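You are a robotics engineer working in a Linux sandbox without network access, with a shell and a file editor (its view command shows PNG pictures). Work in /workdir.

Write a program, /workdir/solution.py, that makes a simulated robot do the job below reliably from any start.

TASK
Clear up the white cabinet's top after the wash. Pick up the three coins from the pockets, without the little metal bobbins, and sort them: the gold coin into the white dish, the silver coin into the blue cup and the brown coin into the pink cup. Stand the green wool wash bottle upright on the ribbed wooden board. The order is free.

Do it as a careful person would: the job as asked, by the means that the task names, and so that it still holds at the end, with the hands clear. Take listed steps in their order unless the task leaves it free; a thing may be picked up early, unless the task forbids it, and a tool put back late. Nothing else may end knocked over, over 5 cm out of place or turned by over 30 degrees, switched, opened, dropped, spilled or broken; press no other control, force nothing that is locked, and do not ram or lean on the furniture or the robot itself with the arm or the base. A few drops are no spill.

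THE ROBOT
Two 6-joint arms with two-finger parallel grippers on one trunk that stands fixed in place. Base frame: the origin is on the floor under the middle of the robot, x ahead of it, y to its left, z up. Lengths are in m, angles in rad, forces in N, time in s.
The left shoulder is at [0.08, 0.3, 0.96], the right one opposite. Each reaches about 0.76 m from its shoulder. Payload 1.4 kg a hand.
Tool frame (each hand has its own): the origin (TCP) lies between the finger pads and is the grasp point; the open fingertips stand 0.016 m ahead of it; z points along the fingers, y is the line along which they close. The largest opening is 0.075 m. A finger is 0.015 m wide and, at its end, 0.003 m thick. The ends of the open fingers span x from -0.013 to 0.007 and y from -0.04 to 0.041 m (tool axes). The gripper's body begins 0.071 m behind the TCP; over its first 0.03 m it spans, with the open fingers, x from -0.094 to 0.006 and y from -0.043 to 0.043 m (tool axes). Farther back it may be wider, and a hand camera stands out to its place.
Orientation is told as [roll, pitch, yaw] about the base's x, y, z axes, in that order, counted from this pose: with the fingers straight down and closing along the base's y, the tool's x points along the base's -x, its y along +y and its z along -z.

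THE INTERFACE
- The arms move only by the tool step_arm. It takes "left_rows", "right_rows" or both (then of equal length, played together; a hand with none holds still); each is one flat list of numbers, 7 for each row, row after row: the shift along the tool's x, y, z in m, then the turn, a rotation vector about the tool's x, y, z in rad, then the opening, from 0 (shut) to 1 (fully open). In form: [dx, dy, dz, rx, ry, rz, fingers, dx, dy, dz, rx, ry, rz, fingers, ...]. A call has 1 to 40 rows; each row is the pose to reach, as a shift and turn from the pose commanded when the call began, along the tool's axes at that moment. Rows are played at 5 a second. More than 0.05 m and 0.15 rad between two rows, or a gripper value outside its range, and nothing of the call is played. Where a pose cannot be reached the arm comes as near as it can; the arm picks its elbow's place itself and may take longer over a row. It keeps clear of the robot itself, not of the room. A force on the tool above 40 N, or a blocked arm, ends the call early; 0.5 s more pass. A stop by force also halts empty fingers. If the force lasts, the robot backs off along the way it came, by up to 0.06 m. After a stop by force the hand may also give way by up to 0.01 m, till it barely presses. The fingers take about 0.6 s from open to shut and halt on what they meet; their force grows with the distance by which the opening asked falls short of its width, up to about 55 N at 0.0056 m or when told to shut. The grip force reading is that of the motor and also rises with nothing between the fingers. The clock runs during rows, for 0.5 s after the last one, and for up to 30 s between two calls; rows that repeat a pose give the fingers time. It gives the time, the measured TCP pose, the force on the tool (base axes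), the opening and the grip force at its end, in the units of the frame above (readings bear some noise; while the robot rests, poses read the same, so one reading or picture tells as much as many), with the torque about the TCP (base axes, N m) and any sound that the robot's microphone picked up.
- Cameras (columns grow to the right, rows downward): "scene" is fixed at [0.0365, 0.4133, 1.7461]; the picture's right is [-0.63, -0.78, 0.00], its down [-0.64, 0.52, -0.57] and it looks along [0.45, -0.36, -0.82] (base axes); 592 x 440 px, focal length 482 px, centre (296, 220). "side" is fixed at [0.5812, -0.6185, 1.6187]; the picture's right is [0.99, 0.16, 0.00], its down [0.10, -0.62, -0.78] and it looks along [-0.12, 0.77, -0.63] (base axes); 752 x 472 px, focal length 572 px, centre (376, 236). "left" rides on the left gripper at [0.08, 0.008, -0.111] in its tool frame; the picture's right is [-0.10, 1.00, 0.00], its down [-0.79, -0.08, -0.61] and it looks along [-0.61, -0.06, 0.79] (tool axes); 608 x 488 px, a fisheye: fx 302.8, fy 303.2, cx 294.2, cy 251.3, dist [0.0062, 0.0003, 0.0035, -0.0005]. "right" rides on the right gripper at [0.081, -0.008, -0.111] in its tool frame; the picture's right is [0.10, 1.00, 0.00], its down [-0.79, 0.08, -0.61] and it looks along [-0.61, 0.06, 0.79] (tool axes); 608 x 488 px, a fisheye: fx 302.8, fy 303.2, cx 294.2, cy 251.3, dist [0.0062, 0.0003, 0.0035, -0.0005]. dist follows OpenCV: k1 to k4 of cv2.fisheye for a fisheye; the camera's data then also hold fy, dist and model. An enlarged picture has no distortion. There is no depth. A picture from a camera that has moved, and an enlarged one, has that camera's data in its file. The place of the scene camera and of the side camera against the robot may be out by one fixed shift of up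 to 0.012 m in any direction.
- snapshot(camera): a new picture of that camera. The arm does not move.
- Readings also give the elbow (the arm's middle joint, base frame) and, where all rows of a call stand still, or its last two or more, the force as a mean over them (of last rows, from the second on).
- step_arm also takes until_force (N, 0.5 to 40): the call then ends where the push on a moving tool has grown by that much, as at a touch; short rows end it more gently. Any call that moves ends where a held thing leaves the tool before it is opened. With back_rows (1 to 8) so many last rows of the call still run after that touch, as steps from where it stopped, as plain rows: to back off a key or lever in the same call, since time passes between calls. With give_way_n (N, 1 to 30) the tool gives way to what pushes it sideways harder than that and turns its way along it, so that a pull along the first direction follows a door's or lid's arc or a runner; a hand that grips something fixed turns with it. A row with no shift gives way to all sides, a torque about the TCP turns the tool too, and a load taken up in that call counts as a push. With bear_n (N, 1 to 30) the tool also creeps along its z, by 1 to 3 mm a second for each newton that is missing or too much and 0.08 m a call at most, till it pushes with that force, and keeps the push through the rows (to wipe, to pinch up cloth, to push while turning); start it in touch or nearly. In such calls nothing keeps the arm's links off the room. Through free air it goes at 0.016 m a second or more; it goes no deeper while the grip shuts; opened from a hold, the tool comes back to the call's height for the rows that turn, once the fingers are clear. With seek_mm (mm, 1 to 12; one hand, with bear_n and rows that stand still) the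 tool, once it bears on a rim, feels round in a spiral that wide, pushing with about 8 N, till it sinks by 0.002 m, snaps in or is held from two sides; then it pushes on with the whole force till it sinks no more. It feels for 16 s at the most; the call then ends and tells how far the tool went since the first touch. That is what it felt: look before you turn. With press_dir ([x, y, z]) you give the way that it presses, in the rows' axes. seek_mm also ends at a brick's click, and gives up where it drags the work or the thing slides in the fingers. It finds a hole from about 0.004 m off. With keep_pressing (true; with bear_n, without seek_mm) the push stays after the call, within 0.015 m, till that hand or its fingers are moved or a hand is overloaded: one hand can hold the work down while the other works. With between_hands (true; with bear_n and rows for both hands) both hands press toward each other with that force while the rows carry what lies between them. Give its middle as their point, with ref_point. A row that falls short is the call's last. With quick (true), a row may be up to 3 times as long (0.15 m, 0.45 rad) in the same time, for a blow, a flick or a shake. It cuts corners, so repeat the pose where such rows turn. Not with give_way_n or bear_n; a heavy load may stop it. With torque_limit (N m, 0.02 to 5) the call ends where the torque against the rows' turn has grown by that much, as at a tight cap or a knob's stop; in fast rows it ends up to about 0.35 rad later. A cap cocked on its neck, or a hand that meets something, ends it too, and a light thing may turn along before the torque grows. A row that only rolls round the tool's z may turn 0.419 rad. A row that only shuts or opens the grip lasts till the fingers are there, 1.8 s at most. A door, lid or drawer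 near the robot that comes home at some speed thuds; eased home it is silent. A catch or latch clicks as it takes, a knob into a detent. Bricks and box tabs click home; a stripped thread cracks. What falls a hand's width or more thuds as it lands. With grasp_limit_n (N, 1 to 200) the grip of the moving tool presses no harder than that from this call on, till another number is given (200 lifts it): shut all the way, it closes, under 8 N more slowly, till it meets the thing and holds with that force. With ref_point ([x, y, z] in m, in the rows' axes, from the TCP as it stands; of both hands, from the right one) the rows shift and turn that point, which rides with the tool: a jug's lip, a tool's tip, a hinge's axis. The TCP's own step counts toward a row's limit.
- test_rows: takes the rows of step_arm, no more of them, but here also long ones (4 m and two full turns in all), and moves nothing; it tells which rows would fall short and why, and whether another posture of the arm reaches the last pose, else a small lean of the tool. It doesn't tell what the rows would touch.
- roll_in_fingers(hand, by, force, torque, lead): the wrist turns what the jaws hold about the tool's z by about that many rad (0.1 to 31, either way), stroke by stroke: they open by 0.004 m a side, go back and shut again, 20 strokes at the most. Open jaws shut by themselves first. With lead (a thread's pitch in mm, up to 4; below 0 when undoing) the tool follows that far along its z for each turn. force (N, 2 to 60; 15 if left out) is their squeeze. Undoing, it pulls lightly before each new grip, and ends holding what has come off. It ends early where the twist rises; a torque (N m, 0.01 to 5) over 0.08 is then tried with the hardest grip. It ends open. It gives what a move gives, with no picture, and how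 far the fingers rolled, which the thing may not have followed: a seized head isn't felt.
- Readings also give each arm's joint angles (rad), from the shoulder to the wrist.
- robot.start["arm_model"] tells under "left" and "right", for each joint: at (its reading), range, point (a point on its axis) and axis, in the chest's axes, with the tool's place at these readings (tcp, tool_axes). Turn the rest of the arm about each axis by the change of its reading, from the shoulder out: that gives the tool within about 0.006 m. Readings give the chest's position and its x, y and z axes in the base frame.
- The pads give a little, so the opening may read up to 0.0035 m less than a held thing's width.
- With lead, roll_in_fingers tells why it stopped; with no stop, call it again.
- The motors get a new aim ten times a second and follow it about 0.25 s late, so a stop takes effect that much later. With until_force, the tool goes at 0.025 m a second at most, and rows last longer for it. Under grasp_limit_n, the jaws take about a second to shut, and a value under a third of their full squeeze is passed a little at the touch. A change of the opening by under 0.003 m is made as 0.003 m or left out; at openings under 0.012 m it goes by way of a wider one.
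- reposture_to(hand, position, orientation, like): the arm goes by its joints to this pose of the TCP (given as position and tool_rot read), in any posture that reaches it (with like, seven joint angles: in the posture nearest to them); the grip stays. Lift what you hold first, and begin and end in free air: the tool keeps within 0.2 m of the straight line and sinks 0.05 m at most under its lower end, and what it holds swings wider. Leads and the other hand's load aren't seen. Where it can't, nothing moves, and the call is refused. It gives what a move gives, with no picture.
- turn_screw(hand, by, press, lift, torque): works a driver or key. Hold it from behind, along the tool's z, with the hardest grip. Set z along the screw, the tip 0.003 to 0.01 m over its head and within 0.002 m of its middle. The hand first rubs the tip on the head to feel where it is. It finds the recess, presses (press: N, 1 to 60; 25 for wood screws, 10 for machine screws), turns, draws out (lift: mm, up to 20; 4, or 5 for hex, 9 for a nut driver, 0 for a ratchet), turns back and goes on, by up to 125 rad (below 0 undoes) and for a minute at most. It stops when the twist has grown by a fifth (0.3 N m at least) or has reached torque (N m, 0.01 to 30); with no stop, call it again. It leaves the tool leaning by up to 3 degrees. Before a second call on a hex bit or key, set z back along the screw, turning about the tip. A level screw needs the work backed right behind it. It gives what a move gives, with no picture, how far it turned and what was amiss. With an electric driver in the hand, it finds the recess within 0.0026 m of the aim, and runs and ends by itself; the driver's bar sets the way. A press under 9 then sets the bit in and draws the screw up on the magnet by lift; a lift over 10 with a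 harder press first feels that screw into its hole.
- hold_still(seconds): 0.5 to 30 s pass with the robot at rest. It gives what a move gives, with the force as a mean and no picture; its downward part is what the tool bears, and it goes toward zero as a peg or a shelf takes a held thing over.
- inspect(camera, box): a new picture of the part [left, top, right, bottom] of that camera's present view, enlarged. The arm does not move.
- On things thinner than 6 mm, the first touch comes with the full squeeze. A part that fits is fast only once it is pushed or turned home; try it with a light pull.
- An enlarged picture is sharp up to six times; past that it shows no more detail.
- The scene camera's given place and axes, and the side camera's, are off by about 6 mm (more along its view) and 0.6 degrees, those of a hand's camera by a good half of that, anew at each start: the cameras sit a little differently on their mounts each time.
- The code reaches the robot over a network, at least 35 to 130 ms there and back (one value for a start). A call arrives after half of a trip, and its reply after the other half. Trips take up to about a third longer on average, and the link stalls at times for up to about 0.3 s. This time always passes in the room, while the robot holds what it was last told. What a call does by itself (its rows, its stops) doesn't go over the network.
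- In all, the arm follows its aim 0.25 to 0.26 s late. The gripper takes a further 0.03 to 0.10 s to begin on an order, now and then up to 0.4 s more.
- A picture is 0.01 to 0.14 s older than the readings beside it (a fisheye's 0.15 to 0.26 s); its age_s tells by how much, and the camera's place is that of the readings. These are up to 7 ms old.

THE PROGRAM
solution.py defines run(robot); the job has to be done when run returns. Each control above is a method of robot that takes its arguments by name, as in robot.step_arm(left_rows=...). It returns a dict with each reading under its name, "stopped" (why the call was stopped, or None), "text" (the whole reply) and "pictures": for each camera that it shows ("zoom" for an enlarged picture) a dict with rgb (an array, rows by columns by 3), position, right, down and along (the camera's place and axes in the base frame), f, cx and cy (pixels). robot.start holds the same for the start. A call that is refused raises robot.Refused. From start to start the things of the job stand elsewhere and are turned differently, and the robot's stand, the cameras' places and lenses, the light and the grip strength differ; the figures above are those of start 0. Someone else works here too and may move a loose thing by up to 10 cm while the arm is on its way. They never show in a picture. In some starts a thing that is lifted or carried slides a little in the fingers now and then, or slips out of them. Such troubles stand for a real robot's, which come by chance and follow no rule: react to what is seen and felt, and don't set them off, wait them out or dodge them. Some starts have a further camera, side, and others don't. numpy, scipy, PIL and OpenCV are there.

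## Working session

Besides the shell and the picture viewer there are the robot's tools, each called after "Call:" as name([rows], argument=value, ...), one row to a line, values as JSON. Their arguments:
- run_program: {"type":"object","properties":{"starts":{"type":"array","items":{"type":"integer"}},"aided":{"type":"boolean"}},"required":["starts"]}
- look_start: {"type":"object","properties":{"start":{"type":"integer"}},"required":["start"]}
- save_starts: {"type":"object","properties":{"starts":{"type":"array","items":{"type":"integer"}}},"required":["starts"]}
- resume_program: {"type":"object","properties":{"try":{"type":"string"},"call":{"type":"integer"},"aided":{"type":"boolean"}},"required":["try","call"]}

Start 0 reads:
t: 0.0
left_position: [0.3042, 0.2996, 0.8871]
left_tool_rot: [-0.005, 0.007, -0.002]
left_force: [0.1, 1.3, -0.7]
left_moment: [-0.04, -0.03, -0.01]
left_finger_gap: 0.075
left_grip_force: 0.0
left_joint angles: [-0.002, 0.136, 0.0, 2.059, 0.953, 1.566, -0.003]
left_elbow: [0.1159, 0.3, 1.2223]
right_position: [0.306, -0.2988, 0.8841]
right_tool_rot: [0.007, 0.0, 0.004]
right_force: [-0.8, 0.0, 0.4]
right_moment: [0.01, 0.0, 0.01]
right_finger_gap: 0.075
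right_grip_force: 0.0
right_joint angles: [0.0, 0.14, 0.0, 2.066, 0.935, 1.564, -0.003]
right_elbow: [0.1171, -0.2999, 1.2211]
chest position: [0.0001, -0.0001, 0.96]
chest axes: [[1.0, 0.0, 0.0], [0.0, 1.0, 0.0], [0.0, 0.0, 1.0]]
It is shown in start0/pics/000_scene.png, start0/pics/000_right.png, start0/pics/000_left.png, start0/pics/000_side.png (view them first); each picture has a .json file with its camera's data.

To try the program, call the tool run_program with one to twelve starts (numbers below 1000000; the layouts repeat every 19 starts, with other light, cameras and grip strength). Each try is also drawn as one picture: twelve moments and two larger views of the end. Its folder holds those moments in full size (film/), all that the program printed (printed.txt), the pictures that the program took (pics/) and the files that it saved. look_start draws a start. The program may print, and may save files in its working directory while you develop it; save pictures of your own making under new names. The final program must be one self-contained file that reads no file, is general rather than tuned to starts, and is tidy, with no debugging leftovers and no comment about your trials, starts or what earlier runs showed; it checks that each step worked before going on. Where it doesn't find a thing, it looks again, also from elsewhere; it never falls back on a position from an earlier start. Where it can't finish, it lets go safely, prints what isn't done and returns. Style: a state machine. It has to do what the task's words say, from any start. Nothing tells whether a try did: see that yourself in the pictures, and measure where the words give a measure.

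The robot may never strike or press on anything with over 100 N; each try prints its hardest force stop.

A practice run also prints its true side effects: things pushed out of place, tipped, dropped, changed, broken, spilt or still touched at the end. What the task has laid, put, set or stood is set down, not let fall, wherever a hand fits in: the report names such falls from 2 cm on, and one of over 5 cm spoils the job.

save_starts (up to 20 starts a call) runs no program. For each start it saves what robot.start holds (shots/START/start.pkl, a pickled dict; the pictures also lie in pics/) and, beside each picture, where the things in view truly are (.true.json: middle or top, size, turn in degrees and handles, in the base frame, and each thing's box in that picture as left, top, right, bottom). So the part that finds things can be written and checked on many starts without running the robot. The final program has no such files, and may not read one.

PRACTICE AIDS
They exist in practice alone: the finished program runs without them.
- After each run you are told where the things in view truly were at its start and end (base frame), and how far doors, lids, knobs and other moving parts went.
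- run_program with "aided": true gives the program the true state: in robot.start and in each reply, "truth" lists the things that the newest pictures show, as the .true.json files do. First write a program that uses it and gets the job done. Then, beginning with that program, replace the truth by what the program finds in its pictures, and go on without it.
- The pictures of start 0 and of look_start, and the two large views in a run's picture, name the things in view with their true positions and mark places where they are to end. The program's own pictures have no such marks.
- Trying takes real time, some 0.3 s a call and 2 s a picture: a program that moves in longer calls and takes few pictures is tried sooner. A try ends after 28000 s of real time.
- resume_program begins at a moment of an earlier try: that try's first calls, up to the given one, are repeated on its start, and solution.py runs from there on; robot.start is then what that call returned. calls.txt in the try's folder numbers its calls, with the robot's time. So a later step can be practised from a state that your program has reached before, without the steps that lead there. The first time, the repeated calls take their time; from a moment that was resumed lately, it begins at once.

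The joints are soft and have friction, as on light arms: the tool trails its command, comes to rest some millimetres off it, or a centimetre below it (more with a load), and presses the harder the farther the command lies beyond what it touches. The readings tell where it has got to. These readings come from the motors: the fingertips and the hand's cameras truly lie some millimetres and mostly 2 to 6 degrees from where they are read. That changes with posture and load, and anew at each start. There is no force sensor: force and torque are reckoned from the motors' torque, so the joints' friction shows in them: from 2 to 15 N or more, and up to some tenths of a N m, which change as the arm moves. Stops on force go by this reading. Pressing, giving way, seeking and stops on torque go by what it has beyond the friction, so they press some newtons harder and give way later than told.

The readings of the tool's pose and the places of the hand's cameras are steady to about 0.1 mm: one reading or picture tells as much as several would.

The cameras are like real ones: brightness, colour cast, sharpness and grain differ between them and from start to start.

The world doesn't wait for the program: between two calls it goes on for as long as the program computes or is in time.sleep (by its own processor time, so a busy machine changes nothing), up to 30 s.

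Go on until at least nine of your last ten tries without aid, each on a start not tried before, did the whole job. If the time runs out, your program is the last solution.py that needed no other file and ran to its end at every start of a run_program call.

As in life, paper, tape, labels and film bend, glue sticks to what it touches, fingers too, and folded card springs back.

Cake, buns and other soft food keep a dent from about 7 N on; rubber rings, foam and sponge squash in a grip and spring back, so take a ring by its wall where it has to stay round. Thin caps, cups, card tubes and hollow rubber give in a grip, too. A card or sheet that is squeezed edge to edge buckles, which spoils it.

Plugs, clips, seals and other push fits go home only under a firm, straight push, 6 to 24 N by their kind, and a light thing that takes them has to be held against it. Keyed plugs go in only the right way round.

```bash
cd /workdir; ls -laR . | head -50; cat start0/pics/*.json; nproc; free -g; python3 -c "import cv2, numpy, scipy; print(cv2.__version__, numpy.__version__, scipy.__version__)"
```

```text
.:
total 16
drwxr-xr-x  4 agent agent 4096 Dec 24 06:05 .
drwxr-xr-x 22 root  root  4096 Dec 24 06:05 ..
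drwxr-xr-x  2 agent agent 4096 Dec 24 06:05 pics
drwxr-xr-x  3 agent agent 4096 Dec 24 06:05 start0

./pics:
total 8
drwxr-xr-x 2 agent agent 4096 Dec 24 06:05 .
drwxr-xr-x 4 agent agent 4096 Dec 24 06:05 ..

./start0:
total 12
drwxr-xr-x 3 agent agent 4096 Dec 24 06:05 .
drwxr-xr-x 4 agent agent 4096 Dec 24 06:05 ..
drwxr-xr-x 2 agent agent 4096 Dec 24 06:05 pics

./start0/pics:
total 1672
drwxr-xr-x 2 agent agent   4096 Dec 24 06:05 .
drwxr-xr-x 3 agent agent   4096 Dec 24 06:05 ..
-rw-r--r-- 1 agent agent    272 Jan  1  1970 000_left.json
-rw-r--r-- 1 agent agent 397111 Jan  1  1970 000_left.png
-rw-r--r-- 1 agent agent    274 Jan  1  1970 000_right.json
-rw-r--r-- 1 agent agent 467877 Jan  1  1970 000_right.png
-rw-r--r-- 1 agent agent    198 Jan  1  1970 000_scene.json
-rw-r--r-- 1 agent agent 363119 Jan  1  1970 000_scene.png
-rw-r--r-- 1 agent agent    198 Jan  1  1970 000_side.json
-rw-r--r-- 1 agent agent 451687 Jan  1  1970 000_side.png
{"position": [0.2244, 0.309, 0.999], "right": [0.1008, 0.9949, -0.0051], "down": [0.791, -0.077, 0.6069], "along": [0.6034, -0.0653, -0.7947], "f": 302.8, "cx": 294.2, "cy": 251.3, "fy": 303.2, "dist": [0.0062, 0.0003, 0.0035, -0.0005], "model": "fisheye", "age_s": 0.246}{"position": [0.2255, -0.3071, 0.9943], "right": [-0.1001, 0.995, 0.0068], "down": [0.7867, 0.0748, 0.6128], "along": [0.6093, 0.0667, -0.7902], "f": 302.8, "cx": 294.2, "cy": 251.3, "fy": 303.2, "dist": [0.0062, 0.0003, 0.0035, -0.0005], "model": "fisheye", "age_s": 0.226}{"position": [0.0365, 0.4133, 1.7461], "right": [-0.6297, -0.7769, 0.0], "down": [-0.636, 0.5155, -0.5743], "along": [0.4461, -0.3616, -0.8187], "f": 481.6, "cx": 296.0, "cy": 220.0, "age_s": 0.067}{"position": [0.5812, -0.6185, 1.6187], "right": [0.9875, 0.1574, 0.0], "down": [0.0984, -0.6173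, -0.7805], "along": [-0.1228, 0.7708, -0.6251], "f": 571.6, "cx": 376.0, "cy": 236.0, "age_s": 0.075}2
               total        used        free      shared  buff/cache   available
Mem:               3           0           3           0           0           3
Swap:              0           0           0
4.12.0 2.3.5 1.16.1
```

View /workdir/start0/pics/000_scene.png

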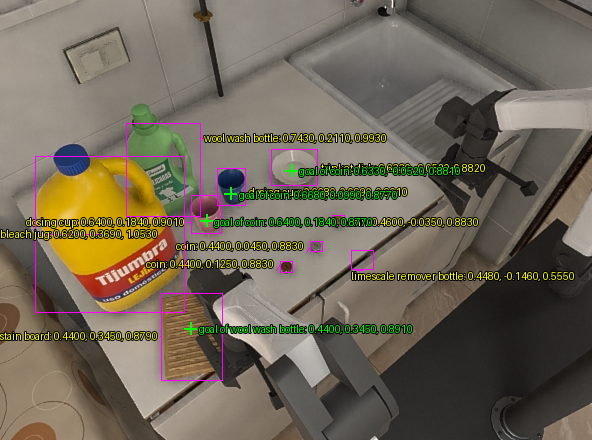

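View /workdir/start0/pics/000_side.png

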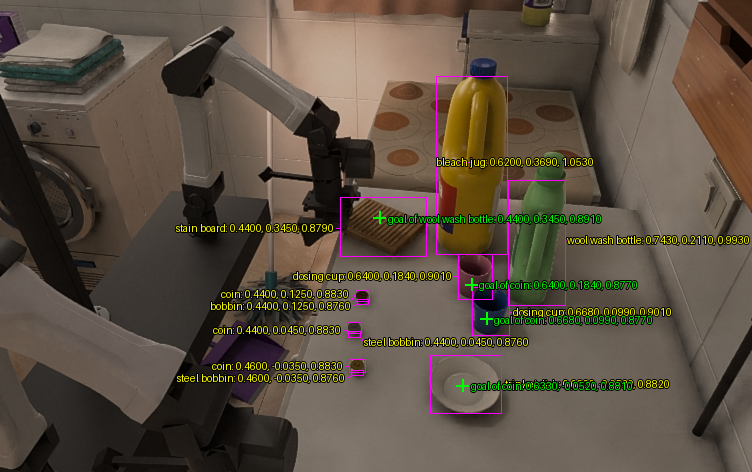

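View /workdir/start0/pics/000_left.png

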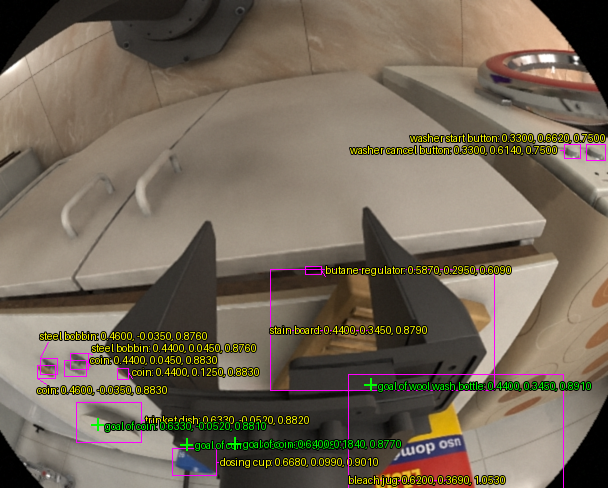

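View /workdir/start0/pics/000_right.png

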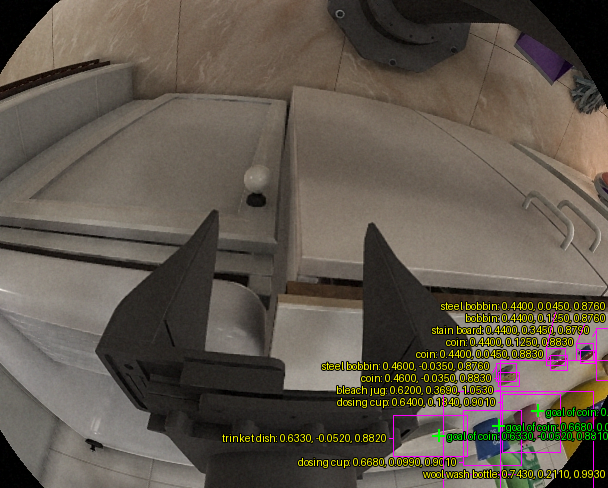

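Call:
save_starts(starts=[0,1,2,3,4,5,6,7,8,9,10,11,12,13,14,15,16,17,18])

```text
shots/0: start.pkl, pics/000_scene.true.json, pics/000_right.true.json, pics/000_left.true.json, pics/000_side.true.json
shots/1: start.pkl, pics/000_scene.true.json, pics/000_right.true.json, pics/000_left.true.json, pics/000_side.true.json
shots/2: start.pkl, pics/000_scene.true.json, pics/000_right.true.json, pics/000_left.true.json, pics/000_side.true.json
shots/3: start.pkl, pics/000_scene.true.json, pics/000_right.true.json, pics/000_left.true.json, pics/000_side.true.json
shots/4: start.pkl, pics/000_scene.true.json, pics/000_right.true.json, pics/000_left.true.json, pics/000_side.true.json
shots/5: start.pkl, pics/000_scene.true.json, pics/000_right.true.json, pics/000_left.true.json, pics/000_side.true.json
shots/6: start.pkl, pics/000_scene.true.json, pics/000_right.true.json, pics/000_left.true.json, pics/000_side.true.json
shots/7: start.pkl, pics/000_scene.true.json, pics/000_right.true.json, pics/000_left.true.json, pics/000_side.true.json
shots/8: start.pkl, pics/000_scene.true.json, pics/000_right.true.json, pics/000_left.true.json, pics/000_side.true.json
shots/9: start.pkl, pics/000_scene.true.json, pics/000_right.true.json, pics/000_left.true.json, pics/000_side.true.json
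shots/10: start.pkl, pics/000_scene.true.json, pics/000_right.true.json, pics/000_left.true.json, pics/000_side.true.json
shots/11: start.pkl, pics/000_scene.true.json, pics/000_right.true.json, pics/000_left.true.json, pics/000_side.true.json
shots/12: start.pkl, pics/000_scene.true.json, pics/000_right.true.json, pics/000_left.true.json, pics/000_side.true.json
shots/13: start.pkl, pics/000_scene.true.json, pics/000_right.true.json, pics/000_left.true.json, pics/000_side.true.json
shots/14: start.pkl, pics/000_scene.true.json, pics/000_right.true.json, pics/000_left.true.json, pics/000_side.true.json
shots/15: start.pkl, pics/000_scene.true.json, pics/000_right.true.json, pics/000_left.true.json, pics/000_side.true.json
shots/16: start.pkl, pics/000_scene.true.json, pics/000_right.true.json, pics/000_left.true.json, pics/000_side.true.json
shots/17: start.pkl, pics/000_scene.true.json, pics/000_right.true.json, pics/000_left.true.json, pics/000_side.true.json
shots/18: start.pkl, pics/000_scene.true.json, pics/000_right.true.json, pics/000_left.true.json, pics/000_side.true.json
```

```bash
cd /workdir; ls shots/0 shots/0/pics; cat shots/0/pics/000_scene.true.json; echo; python3 -c "
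import pickle
s=pickle.load(open('shots/0/start.pkl','rb'))
for k,v in s.items():
    if k=='pictures':
        for c,p in v.items(): print(c,{a:(b if a!='rgb' else b.shape) for a,b in p.items()})
    else: print(k,repr(v))
"
```

```text
shots/0:
pics
start.pkl

shots/0/pics:
000_left.json
000_left.png
000_left.true.json
000_right.json
000_right.png
000_right.true.json
000_scene.json
000_scene.png
000_scene.true.json
000_side.json
000_side.png
000_side.true.json
{"time_s": 0.0, "things": [{"name": "coin", "centre": [0.46, -0.035, 0.883], "size": [0.024, 0.024, 0.002], "yaw": -90.0, "tilt": 0, "foot_top_z": [0.881, 0.884], "box": [332, 215, 344, 225]}, {"name": "trinket dish", "centre": [0.633, -0.052, 0.882], "size": [0.11, 0.11, 0.024], "yaw": -148.0, "tilt": 0, "foot_top_z": [0.87, 0.894], "box": [271, 149, 317, 185]}, {"name": "coin", "centre": [0.44, 0.045, 0.883], "size": [0.024, 0.024, 0.002], "yaw": -90.0, "tilt": 0, "foot_top_z": [0.881, 0.884], "box": [310, 241, 322, 251]}, {"name": "dosing cup", "centre": [0.668, 0.099, 0.901], "size": [0.062, 0.06, 0.062], "yaw": -83.0, "tilt": 0, "foot_top_z": [0.87, 0.932], "box": [217, 168, 245, 205]}, {"name": "coin", "centre": [0.44, 0.125, 0.883], "size": [0.024, 0.024, 0.002], "yaw": -90.0, "tilt": 0, "foot_top_z": [0.881, 0.884], "box": [280, 261, 292, 272]}, {"name": "dosing cup", "centre": [0.64, 0.184, 0.901], "size": [0.062, 0.06, 0.062], "yaw": -104.0, "tilt": 0, "foot_top_z": [0.87, 0.932], "box": [191, 195, 221, 233]}, {"name": "wool wash bottle", "centre": [0.743, 0.211, 0.993], "size": [0.119, 0.07, 0.246], "yaw": 85.0, "tilt": 0, "foot_top_z": [0.87, 1.116], "box": [126, 123, 200, 216]}, {"name": "stain board", "centre": [0.44, 0.345, 0.879], "size": [0.12, 0.16, 0.018], "yaw": -117.0, "tilt": 0, "foot_top_z":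 [0.87, 0.888], "box": [161, 293, 222, 380]}, {"name": "bobbin", "centre": [0.44, 0.125, 0.876], "size": [0.021, 0.02, 0.012], "yaw": -90.0, "tilt": 0, "foot_top_z": [0.87, 0.881]}, {"name": "steel bobbin", "centre": [0.44, 0.045, 0.876], "size": [0.021, 0.02, 0.012], "yaw": -90.0, "tilt": 0, "foot_top_z": [0.87, 0.881]}, {"name": "steel bobbin", "centre": [0.46, -0.035, 0.876], "size": [0.021, 0.02, 0.012], "yaw": -90.0, "tilt": 0, "foot_top_z": [0.87, 0.881]}, {"name": "washer cancel button", "centre": [0.33, 0.614, 0.75], "handles": [[0.326, 0.614, 0.75]], "moves": "slides", "axis": [1.0, 0.0, 0.0], "now": -0.0, "shut_open": [0.0, 0.004]}, {"name": "bleach jug", "centre": [0.62, 0.369, 1.053], "size": [0.189, 0.117, 0.362], "yaw": -90.0, "tilt": 0, "foot_top_z": [0.872, 1.234], "box": [35, 156, 184, 312]}, {"name": "washer start button", "centre": [0.33, 0.662, 0.75], "handles": [[0.326, 0.662, 0.75]], "moves": "slides", "axis": [1.0, 0.0, 0.0], "now": -0.0, "shut_open": [0.0, 0.004]}, {"name": "butane regulator", "centre": [0.587, 0.295, 0.609], "handles": [[0.57, 0.295, 0.612]], "moves": "turns", "axis": [0.0, 0.0, 1.0], "pivot": [0.6, 0.295, 0.596], "now": 0.0, "shut_open": [90.0, 0.0]}, {"name": "limescale remover bottle", "centre": [0.448, -0.146, 0.555], "size": [0.068, 0.068, 0.23], "yaw": -94.0, "tilt": 0, "foot_top_z": [0.44, 0.67], "box": [351, 250, 373, 269]}]}
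stopped None
text 't: 0.0\nleft_position: [0.3042, 0.2996, 0.8871]\nleft_tool_rot: [-0.005, 0.007, -0.002]\nleft_force: [0.1, 1.3, -0.7]\nleft_moment: [-0.04, -0.03, -0.01]\nleft_finger_gap: 0.075\nleft_grip_force: 0.0\nleft_joint angles: [-0.002, 0.136, 0.0, 2.059, 0.953, 1.566, -0.003]\nleft_elbow: [0.1159, 0.3, 1.2223]\nright_position: [0.306, -0.2988, 0.8841]\nright_tool_rot: [0.007, 0.0, 0.004]\nright_force: [-0.8, 0.0, 0.4]\nright_moment: [0.01, 0.0, 0.01]\nright_finger_gap: 0.075\nright_grip_force: 0.0\nright_joint angles: [0.0, 0.14, 0.0, 2.066, 0.935, 1.564, -0.003]\nright_elbow: [0.1171, -0.2999, 1.2211]\nchest position: [0.0001, -0.0001, 0.96]\nchest axes: [[1.0, 0.0, 0.0], [0.0, 1.0, 0.0], [0.0, 0.0, 1.0]]'
t 0.0
left_position [0.3042, 0.2996, 0.8871]
left_tool_rot [-0.005, 0.007, -0.002]
left_force [0.1, 1.3, -0.7]
left_moment [-0.04, -0.03, -0.01]
left_finger_gap 0.075
left_grip_force 0.0
left_joint angles [-0.002, 0.136, 0.0, 2.059, 0.953, 1.566, -0.003]
left_elbow [0.1159, 0.3, 1.2223]
right_position [0.306, -0.2988, 0.8841]
right_tool_rot [0.007, 0.0, 0.004]
right_force [-0.8, 0.0, 0.4]
right_moment [0.01, 0.0, 0.01]
right_finger_gap 0.075
right_grip_force 0.0
right_joint angles [0.0, 0.14, 0.0, 2.066, 0.935, 1.564, -0.003]
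right_elbow [0.1171, -0.2999, 1.2211]
chest position [0.0001, -0.0001, 0.96]
chest axes [[1.0, 0.0, 0.0], [0.0, 1.0, 0.0], [0.0, 0.0, 1.0]]
scene {'position': array([0.0365, 0.4133, 1.7461]), 'right': array([-0.6297, -0.7769,  0.    ]), 'down': array([-0.636 ,  0.5155, -0.5743]), 'along': array([ 0.4461, -0.3616, -0.8187]), 'f': 481.6, 'cx': 296.0, 'cy': 220.0, 'age_s': 0.067, 'rgb': (440, 592, 3)}
right {'position': array([ 0.2255, -0.3071,  0.9943]), 'right': array([-0.1001,  0.995 ,  0.0068]), 'down': array([0.7867, 0.0748, 0.6128]), 'along': array([ 0.6093,  0.0667, -0.7902]), 'f': 302.8, 'cx': 294.2, 'cy': 251.3, 'fy': 303.2, 'dist': array([ 0.0062,  0.0003,  0.0035, -0.0005]), 'model': 'fisheye', 'age_s': 0.226, 'rgb': (488, 608, 3)}
left {'position': array([0.2244, 0.309 , 0.999 ]), 'right': array([ 0.1008,  0.9949, -0.0051]), 'down': array([ 0.791 , -0.077 ,  0.6069]), 'along': array([ 0.6034, -0.0653, -0.7947]), 'f': 302.8, 'cx': 294.2, 'cy': 251.3, 'fy': 303.2, 'dist': array([ 0.0062,  0.0003,  0.0035, -0.0005]), 'model': 'fisheye', 'age_s': 0.246, 'rgb': (488, 608, 3)}
side {'position': array([ 0.5812, -0.6185,  1.6187]), 'right': array([0.9875, 0.1574, 0.    ]), 'down': array([ 0.0984, -0.6173, -0.7805]), 'along': array([-0.1228,  0.7708, -0.6251]), 'f': 571.6, 'cx': 376.0, 'cy': 236.0, 'age_s': 0.075, 'rgb': (472, 752, 3)}
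arm_model {'left': {'at': [-0.00157, 0.13614, 0.0, 2.05879, 0.95347, 1.56539, -0.00314], 'range': [[-2.58309, 3.01942], [-1.53589, 2.05949], [0.0, 0.0], [0.03491, 3.05433], [-1.53589, 1.53589], [0.03491, 3.10669], [-2.05949, 2.05949]], 'point': [[0.06, 0.3, -0.0409], [0.08, 0.3, 0.0], [0.08, 0.3, 0.0], [0.1158, 0.3001, 0.2616], [0.3497, 0.3004, 0.1671], [0.3887, 0.3005, 0.0928], [0.349, 0.3003, 0.0578]], 'axis': [[0.0, 0.0, -1.0], [-0.0016, 1.0, 0.0], [0.0, 0.0, 0.0], [-0.0016, 1.0, 0.0], [-0.0016, 1.0, 0.0], [1.0, 0.0016, -0.0068], [0.0068, 0.0054, 1.0]], 'slides': [False, False, False, False, False, False, False], 'tcp': [0.3041, 0.2996, -0.0729], 'tool_axes': [[-1.0, 0.0016, 0.0068], [0.0016, 1.0, -0.0054], [-0.0068, -0.0054, -1.0]]}, 'right': {'at': [0.0007, 0.1405, 0.0, 2.0656, 0.93515, 1.56469, -0.00349], 'range': [[-2.58309, 3.01942], [-1.53589, 2.05949], [0.0, 0.0], [0.03491, 3.05433], [-1.53589, 1.53589], [0.03491, 3.10669], [-2.05949, 2.05949]], 'point': [[0.06, -0.3, -0.0409], [0.08, -0.3, 0.0], [0.08, -0.3, 0.0], [0.1169, -0.2999, 0.2614], [0.3498, -0.2997, 0.1643], [0.3893, -0.2997, 0.0903], [0.3498, -0.2996, 0.055]], 'axis': [[0.0, 0.0, 1.0], [-0.0008, 1.0, 0.0], [0.0, 0.0, 0.0], [-0.0008, 1.0, 0.0], [-0.0008, 1.0, 0.0], [-1.0, -0.0008, -0.0004], [0.0004, 0.0061, -1.0]], 'slides': [False, False, False, False, False, False, False], 'tcp': [0.3059, -0.2989, -0.076], 'tool_axes': [[-1.0, -0.0043, -0.0004], [-0.0043, 1.0, 0.0061], [0.0004, 0.0061, -1.0]]}}
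```

```bash
cd /workdir; cat > show.py <<'E'
import json,pickle,glob,sys
import numpy as np
for i in range(19):
    s=pickle.load(open(f'shots/{i}/start.pkl','rb'))
    print('==',i,list(s['pictures']),s['left_position'],s['right_position'],s['chest position'], s['pictures']['scene']['position'],s['pictures']['scene']['rgb'].shape,s['pictures']['scene']['f'], s['pictures']['left']['rgb'].shape, s['pictures']['left']['f'],s['pictures']['left'].get('model'))
    seen={}
    for f in glob.glob(f'shots/{i}/pics/*.true.json'):
        for t in json.load(open(f))['things']:
            if 'size' in t: seen[(t['name'],tuple(t['centre']))]=t
    for k,t in sorted(seen.items()):
        if t['centre'][2]>0.7 and t['centre'][1]<0.62 and 'bobbin' not in t['name']: print('  ',t['name'],t['centre'],t['size'],t['yaw'],t['foot_top_z'])
E
python3 show.py | head -120
```

```text
== 0 ['scene', 'right', 'left', 'side'] [0.3042, 0.2996, 0.8871] [0.306, -0.2988, 0.8841] [0.0001, -0.0001, 0.96] [0.0365 0.4133 1.7461] (440, 592, 3) 481.6 (488, 608, 3) 302.8 fisheye
   bleach jug [0.62, 0.369, 1.053] [0.189, 0.117, 0.362] -90.0 [0.872, 1.234]
   coin [0.44, 0.045, 0.883] [0.024, 0.024, 0.002] -90.0 [0.881, 0.884]
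   coin [0.44, 0.125, 0.883] [0.024, 0.024, 0.002] -90.0 [0.881, 0.884]
   coin [0.46, -0.035, 0.883] [0.024, 0.024, 0.002] -90.0 [0.881, 0.884]
   dosing cup [0.64, 0.184, 0.901] [0.062, 0.06, 0.062] -104.0 [0.87, 0.932]
   dosing cup [0.668, 0.099, 0.901] [0.062, 0.06, 0.062] -83.0 [0.87, 0.932]
   stain board [0.44, 0.345, 0.879] [0.12, 0.16, 0.018] -117.0 [0.87, 0.888]
   trinket dish [0.633, -0.052, 0.882] [0.11, 0.11, 0.024] -148.0 [0.87, 0.894]
   wool wash bottle [0.743, 0.211, 0.993] [0.119, 0.07, 0.246] 85.0 [0.87, 1.116]
== 1 ['scene', 'right', 'left', 'side'] [0.3094, 0.3029, 0.8861] [0.3063, -0.3002, 0.8845] [0.0, -0.0, 0.9601] [ 0.7433 -0.6592  1.5708] (440, 592, 3) 461.5 (488, 608, 3) 302.8 fisheye
   bleach jug [0.62, 0.369, 1.053] [0.189, 0.117, 0.362] -90.0 [0.872, 1.234]
   coin [0.44, -0.035, 0.883] [0.024, 0.024, 0.002] -90.0 [0.881, 0.884]
   coin [0.44, 0.045, 0.883] [0.024, 0.024, 0.002] -90.0 [0.881, 0.884]
   coin [0.46, -0.115, 0.883] [0.024, 0.024, 0.002] -90.0 [0.881, 0.884]
   dosing cup [0.454, 0.103, 0.901] [0.062, 0.06, 0.062] 91.0 [0.87, 0.932]
   dosing cup [0.512, 0.019, 0.901] [0.062, 0.06, 0.062] 74.0 [0.87, 0.932]
   stain board [0.455, 0.299, 0.879] [0.12, 0.16, 0.018] -173.0 [0.87, 0.888]
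   trinket dish [0.504, -0.23, 0.882] [0.11, 0.11, 0.024] 19.0 [0.87, 0.894]
   wool wash bottle [0.805, 0.112, 0.993] [0.119, 0.07, 0.246] -175.0 [0.87, 1.116]
== 2 ['scene', 'right', 'left', 'side'] [0.3989, 0.2995, 0.8861] [0.3983, -0.3001, 0.8858] [0.0001, -0.0001, 0.9599] [0.5523 0.6602 1.5768] (440, 592, 3) 500.9 (488, 608, 3) 302.8 fisheye
   bleach jug [0.72, 0.469, 1.053] [0.189, 0.117, 0.362] -90.0 [0.872, 1.234]
   coin [0.503, -0.02, 0.883] [0.024, 0.024, 0.002] -90.0 [0.881, 0.884]
   coin [0.503, 0.06, 0.883] [0.024, 0.024, 0.002] -90.0 [0.881, 0.884]
   coin [0.523, -0.1, 0.883] [0.024, 0.024, 0.002] -90.0 [0.881, 0.884]
   dosing cup [0.603, 0.11, 0.901] [0.062, 0.06, 0.062] -90.0 [0.87, 0.932]
   dosing cup [0.703, -0.003, 0.901] [0.062, 0.06, 0.062] -22.0 [0.87, 0.932]
   stain board [0.588, 0.243, 0.879] [0.12, 0.16, 0.018] -103.0 [0.87, 0.888]
   trinket dish [0.626, -0.121, 0.882] [0.11, 0.11, 0.024] -101.0 [0.87, 0.894]
   wool wash bottle [0.76, 0.239, 0.993] [0.119, 0.07, 0.246] 140.0 [0.87, 1.116]
   wool wash bottle cap [0.757, 0.242, 1.128] [0.049, 0.048, 0.046] 140.0 [1.105, 1.151]
== 3 ['scene', 'right', 'left', 'side'] [0.3075, 0.3004, 0.8849] [0.3068, -0.2985, 0.8843] [0.0, -0.0001, 0.9599] [ 0.7421 -0.613   1.6016] (440, 592, 3) 470.6 (488, 608, 3) 302.8 fisheye
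   bleach jug [0.62, 0.469, 1.053] [0.189, 0.117, 0.362] -90.0 [0.872, 1.234]
   coin [0.44, 0.099, 0.883] [0.024, 0.024, 0.002] -90.0 [0.881, 0.884]
   coin [0.44, 0.179, 0.883] [0.024, 0.024, 0.002] -90.0 [0.881, 0.884]
   coin [0.46, 0.019, 0.883] [0.024, 0.024, 0.002] -90.0 [0.881, 0.884]
   dosing cup [0.544, 0.154, 0.901] [0.062, 0.06, 0.062] -114.0 [0.87, 0.932]
   dosing cup [0.587, 0.273, 0.901] [0.062, 0.06, 0.062] -57.0 [0.87, 0.932]
   stain board [0.436, 0.467, 0.879] [0.12, 0.16, 0.018] -35.0 [0.87, 0.888]
   trinket dish [0.574, -0.118, 0.882] [0.11, 0.11, 0.024] 112.0 [0.87, 0.894]
   wool wash bottle [0.771, 0.161, 0.993] [0.119, 0.07, 0.246] -111.0 [0.87, 1.116]
== 4 ['scene', 'right', 'left', 'side'] [0.3051, 0.2982, 0.8842] [0.3031, -0.3002, 0.8844] [0.0001, -0.0001, 0.96] [ 0.3187 -0.5699  1.6922] (440, 592, 3) 604.4 (488, 608, 3) 302.8 fisheye
   bleach jug [0.62, 0.419, 1.053] [0.189, 0.117, 0.362] -90.0 [0.872, 1.234]
   coin [0.561, -0.07, 0.883] [0.024, 0.024, 0.002] -90.0 [0.881, 0.884]
   coin [0.561, 0.01, 0.883] [0.024, 0.024, 0.002] -90.0 [0.881, 0.884]
   coin [0.581, -0.15, 0.883] [0.024, 0.024, 0.002] -90.0 [0.881, 0.884]
   dosing cup [0.702, 0.056, 0.901] [0.062, 0.06, 0.062] 18.0 [0.87, 0.932]
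   dosing cup [0.727, -0.037, 0.901] [0.062, 0.06, 0.062] -60.0 [0.87, 0.932]
   stain board [0.584, 0.203, 0.879] [0.12, 0.16, 0.018] -118.0 [0.87, 0.888]
   trinket dish [0.749, -0.179, 0.882] [0.11, 0.11, 0.024] 151.0 [0.87, 0.894]
   wool wash bottle [0.796, 0.196, 0.993] [0.119, 0.07, 0.246] 167.0 [0.87, 1.116]
== 5 ['scene', 'right', 'left', 'side'] [0.3989, 0.2987, 0.8852] [0.3964, -0.2991, 0.8845] [-0.0, -0.0, 0.9601] [ 0.6483 -0.4599  1.7545] (440, 592, 3) 447.5 (488, 608, 3) 302.8 fisheye
   bleach jug [0.67, 0.419, 1.053] [0.189, 0.117, 0.362] -90.0 [0.872, 1.234]
   coin [0.49, 0.031, 0.883] [0.024, 0.024, 0.002] -90.0 [0.881, 0.884]
   coin [0.49, 0.111, 0.883] [0.024, 0.024, 0.002] -90.0 [0.881, 0.884]
   coin [0.51, -0.049, 0.883] [0.024, 0.024, 0.002] -90.0 [0.881, 0.884]
   dosing cup [0.585, 0.076, 0.901] [0.062, 0.06, 0.062] -127.0 [0.87, 0.932]
   dosing cup [0.722, 0.049, 0.901] [0.062, 0.06, 0.062] -163.0 [0.87, 0.932]
   stain board [0.53, 0.402, 0.879] [0.12, 0.16, 0.018] -179.0 [0.87, 0.888]
   trinket dish [0.635, -0.124, 0.882] [0.11, 0.11, 0.024] -86.0 [0.87, 0.894]
   wool wash bottle [0.741, 0.185, 0.993] [0.119, 0.07, 0.246] 116.0 [0.87, 1.116]
   wool wash bottle cap [0.739, 0.19, 1.128] [0.049, 0.048, 0.046] 116.0 [1.105, 1.151]
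== 6 ['scene', 'right', 'left', 'side'] [0.3092, 0.3006, 0.8864] [0.3004, -0.2457, 0.8844] [0.0, -0.0, 0.96] [0.258  0.5875 1.6301] (440, 592, 3) 604.0 (488, 608, 3) 302.8 fisheye
   bleach jug [0.57, 0.319, 1.053] [0.189, 0.117, 0.362] -90.0 [0.872, 1.234]
   coin [0.516, -0.17, 0.883] [0.024, 0.024, 0.002] -90.0 [0.881, 0.884]
   coin [0.516, -0.09, 0.883] [0.024, 0.024, 0.002] -90.0 [0.881, 0.884]
   coin [0.536, -0.25, 0.883] [0.024, 0.024, 0.002] -90.0 [0.881, 0.884]
   dosing cup [0.479, 0.001, 0.901] [0.062, 0.06, 0.062] -115.0 [0.87, 0.932]
   dosing cup [0.587, -0.046, 0.901] [0.062, 0.06, 0.062] 118.0 [0.87, 0.932]
   stain board [0.662, 0.092, 0.879] [0.12, 0.16, 0.018] 100.0 [0.87, 0.888]
   trinket dish [0.64, -0.297, 0.882] [0.11, 0.11, 0.024] -78.0 [0.87, 0.894]
   wool wash bottle [0.818, -0.157, 0.993] [0.119, 0.07, 0.246] 43.0 [0.87, 1.116]
== 7 ['scene', 'right', 'left', 'side'] [0.3084, 0.3004, 0.8852] [0.3061, -0.3017, 0.8845] [0.0001, -0.0001, 0.96] [ 0.6952 -0.6962  1.5162] (440, 592, 3) 450.6 (488, 608, 3) 302.8 fisheye
   bleach jug [0.62, 0.369, 1.053] [0.189, 0.117, 0.362] -90.0 [0.872, 1.234]
   coin [0.44, -0.086, 0.883] [0.024, 0.024, 0.002] -90.0 [0.881, 0.884]
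   coin [0.44, -0.006, 0.883] [0.024, 0.024, 0.002] -90.0 [0.881, 0.884]
   coin [0.46, -0.166, 0.883] [0.024, 0.024, 0.002] -90.0 [0.881, 0.884]
   dosing cup [0.51, 0.031, 0.901] [0.062, 0.06, 0.062] 175.0 [0.87, 0.932]
   dosing cup [0.595, -0.099, 0.901] [0.062, 0.06, 0.062] 173.0 [0.87, 0.932]
   stain board [0.441, 0.183, 0.879] [0.12, 0.16, 0.018] 112.0 [0.87, 0.888]
   trinket dish [0.616, -0.253, 0.882] [0.11, 0.11, 0.024] -7.0 [0.87, 0.894]
   wool wash bottle [0.77, 0.004, 0.993] [0.119, 0.07, 0.246] -72.0 [0.87, 1.116]
== 8 ['scene', 'right', 'left', 'side'] [0.3033, 0.3005, 0.8887] [0.3073, -0.2971, 0.8832] [-0.0001, -0.0001, 0.9602] [ 0.2167 -0.6506  2.0481] (440, 592, 3) 602.8 (488, 608, 3) 302.8 fisheye
   bleach jug [0.62, 0.369, 1.053] [0.189, 0.117, 0.362] -90.0 [0.872, 1.234]
   coin [0.44, 0.001, 0.883] [0.024, 0.024, 0.002] -90.0 [0.881, 0.884]
   coin [0.44, 0.081, 0.883] [0.024, 0.024, 0.002] -90.0 [0.881, 0.884]
   coin [0.46, -0.079, 0.883] [0.024, 0.024, 0.002] -90.0 [0.881, 0.884]
   dosing cup [0.602, 0.207, 0.901] [0.062, 0.06, 0.062] 129.0 [0.87, 0.932]
   dosing cup [0.604, -0.045, 0.901] [0.062, 0.06, 0.062] -56.0 [0.87, 0.932]
   stain board [0.437, 0.289, 0.879] [0.12, 0.16, 0.018] -5.0 [0.87, 0.888]
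   trinket dish [0.65, -0.216, 0.882] [0.11, 0.11, 0.024] -21.0 [0.87, 0.894]
   wool wash bottle [0.716, 0.106, 0.993] [0.119, 0.07, 0.246] -115.0 [0.87, 1.116]
== 9 ['scene', 'right', 'left', 'side'] [0.3028, 0.3024, 0.8894] [0.3068, -0.302, 0.8846] [0.0001, 0.0001, 0.9598] [0.5898 0.5226 1.7284] (440, 592, 3) 481.4 (488, 608, 3) 302.8 fisheye
   bleach jug [0.57, 0.419, 1.053] [0.189, 0.117, 0.362] -90.0 [0.872, 1.234]
   coin [0.495, -0.07, 0.883] [0.024, 0.024, 0.002] -90.0 [0.881, 0.884]
   coin [0.495, 0.01, 0.883] [0.024, 0.024, 0.002] -90.0 [0.881, 0.884]
   coin [0.515, -0.15, 0.883] [0.024, 0.024, 0.002] -90.0 [0.881, 0.884]
   dosing cup [0.585, -0.04, 0.901] [0.062, 0.06, 0.062] 69.0 [0.87, 0.932]
   dosing cup [0.646, 0.146, 0.901] [0.062, 0.06, 0.062] -33.0 [0.87, 0.932]
   stain board [0.411, 0.169, 0.879] [0.12, 0.16, 0.018] 32.0 [0.87, 0.888]
   trinket dish [0.679, -0.177, 0.882] [0.11, 0.11, 0.024] 85.0 [0.87, 0.894]
   wool wash bottle [0.797, 0.167, 0.993] [0.119, 0.07, 0.246] 122.0 [0.87, 1.116]
== 10 ['scene', 'right', 'left', 'side'] [0.2997, 0.2435, 0.8847] [0.3052, -0.3004, 0.8844] [0.0002, -0.0001, 0.9602] [0.5971 0.6034 1.6294] (440, 592, 3) 542.4 (488, 608, 3) 302.8 fisheye
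   bleach jug [0.57, 0.419, 1.053] [0.189, 0.117, 0.362] -90.0 [0.872, 1.234]
   coin [0.541, -0.07, 0.883] [0.024, 0.024, 0.002] -90.0 [0.881, 0.884]
   coin [0.541, 0.01, 0.883] [0.024, 0.024, 0.002] -90.0 [0.881, 0.884]
   coin [0.561, -0.15, 0.883] [0.024, 0.024, 0.002] -90.0 [0.881, 0.884]
   dosing cup [0.618, -0.042, 0.901] [0.062, 0.06, 0.062] 9.0 [0.87, 0.932]
   dosing cup [0.641, 0.06, 0.901] [0.062, 0.06, 0.062] -90.0 [0.87, 0.932]
   stain board [0.481, 0.154, 0.879] [0.12, 0.16, 0.018] 35.0 [0.87, 0.888]
   trinket dish [0.776, -0.088, 0.882] [0.11, 0.11, 0.024] 117.0 [0.87, 0.894]
   wool wash bottle [0.762, 0.178, 0.993] [0.119, 0.07, 0.246] 6.0 [0.87, 1.116]
== 11 ['scene', 'right', 'left', 'side'] [0.2938, 0.3759, 0.8842] [0.2991, -0.2443, 0.8842] [0.0001, 0.0, 0.96] [0.4758 0.694  1.6126] (440, 592, 3) 580.7 (488, 608, 3) 302.8 fisheye
   bleach jug [0.57, 0.319, 1.053] [0.189, 0.117, 0.362] -90.0 [0.872, 1.234]
   coin [0.39, -0.085, 0.883] [0.024, 0.024, 0.002] -90.0 [0.881, 0.884]
   coin [0.39, -0.005, 0.883] [0.024, 0.024, 0.002] -90.0 [0.881, 0.884]
   coin [0.41, -0.165, 0.883] [0.024, 0.024, 0.002] -90.0 [0.881, 0.884]
   dosing cup [0.521, -0.047, 0.901] [0.062, 0.06, 0.062] 68.0 [0.87, 0.932]
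   dosing cup [0.534, 0.083, 0.901] [0.062, 0.06, 0.062] -104.0 [0.87, 0.932]
   stain board [0.391, 0.233, 0.879] [0.12, 0.16, 0.018] -71.0 [0.87, 0.888]
```

```bash
cd /workdir; python3 -c "
import pickle,cv2,numpy as np
for part in range(2):
    ims=[]
    for i in range(part*9,part*9+9):
        s=pickle.load(open(f'shots/{i}/start.pkl','rb'))
        im=cv2.cvtColor(s['pictures']['scene']['rgb'],cv2.COLOR_RGB2BGR)
        c=np.zeros((480,660,3),np.uint8); im=im[:480,:660]; c[:im.shape[0],:im.shape[1]]=im
        cv2.putText(c,str(i),(5,25),0,1,(0,255,255),2); ims.append(c)
    cv2.imwrite(f'm{part}.png',np.vstack([np.hstack(ims[r*3:r*3+3]) for r in range(3)]))
"
```

```text
(no output)
```

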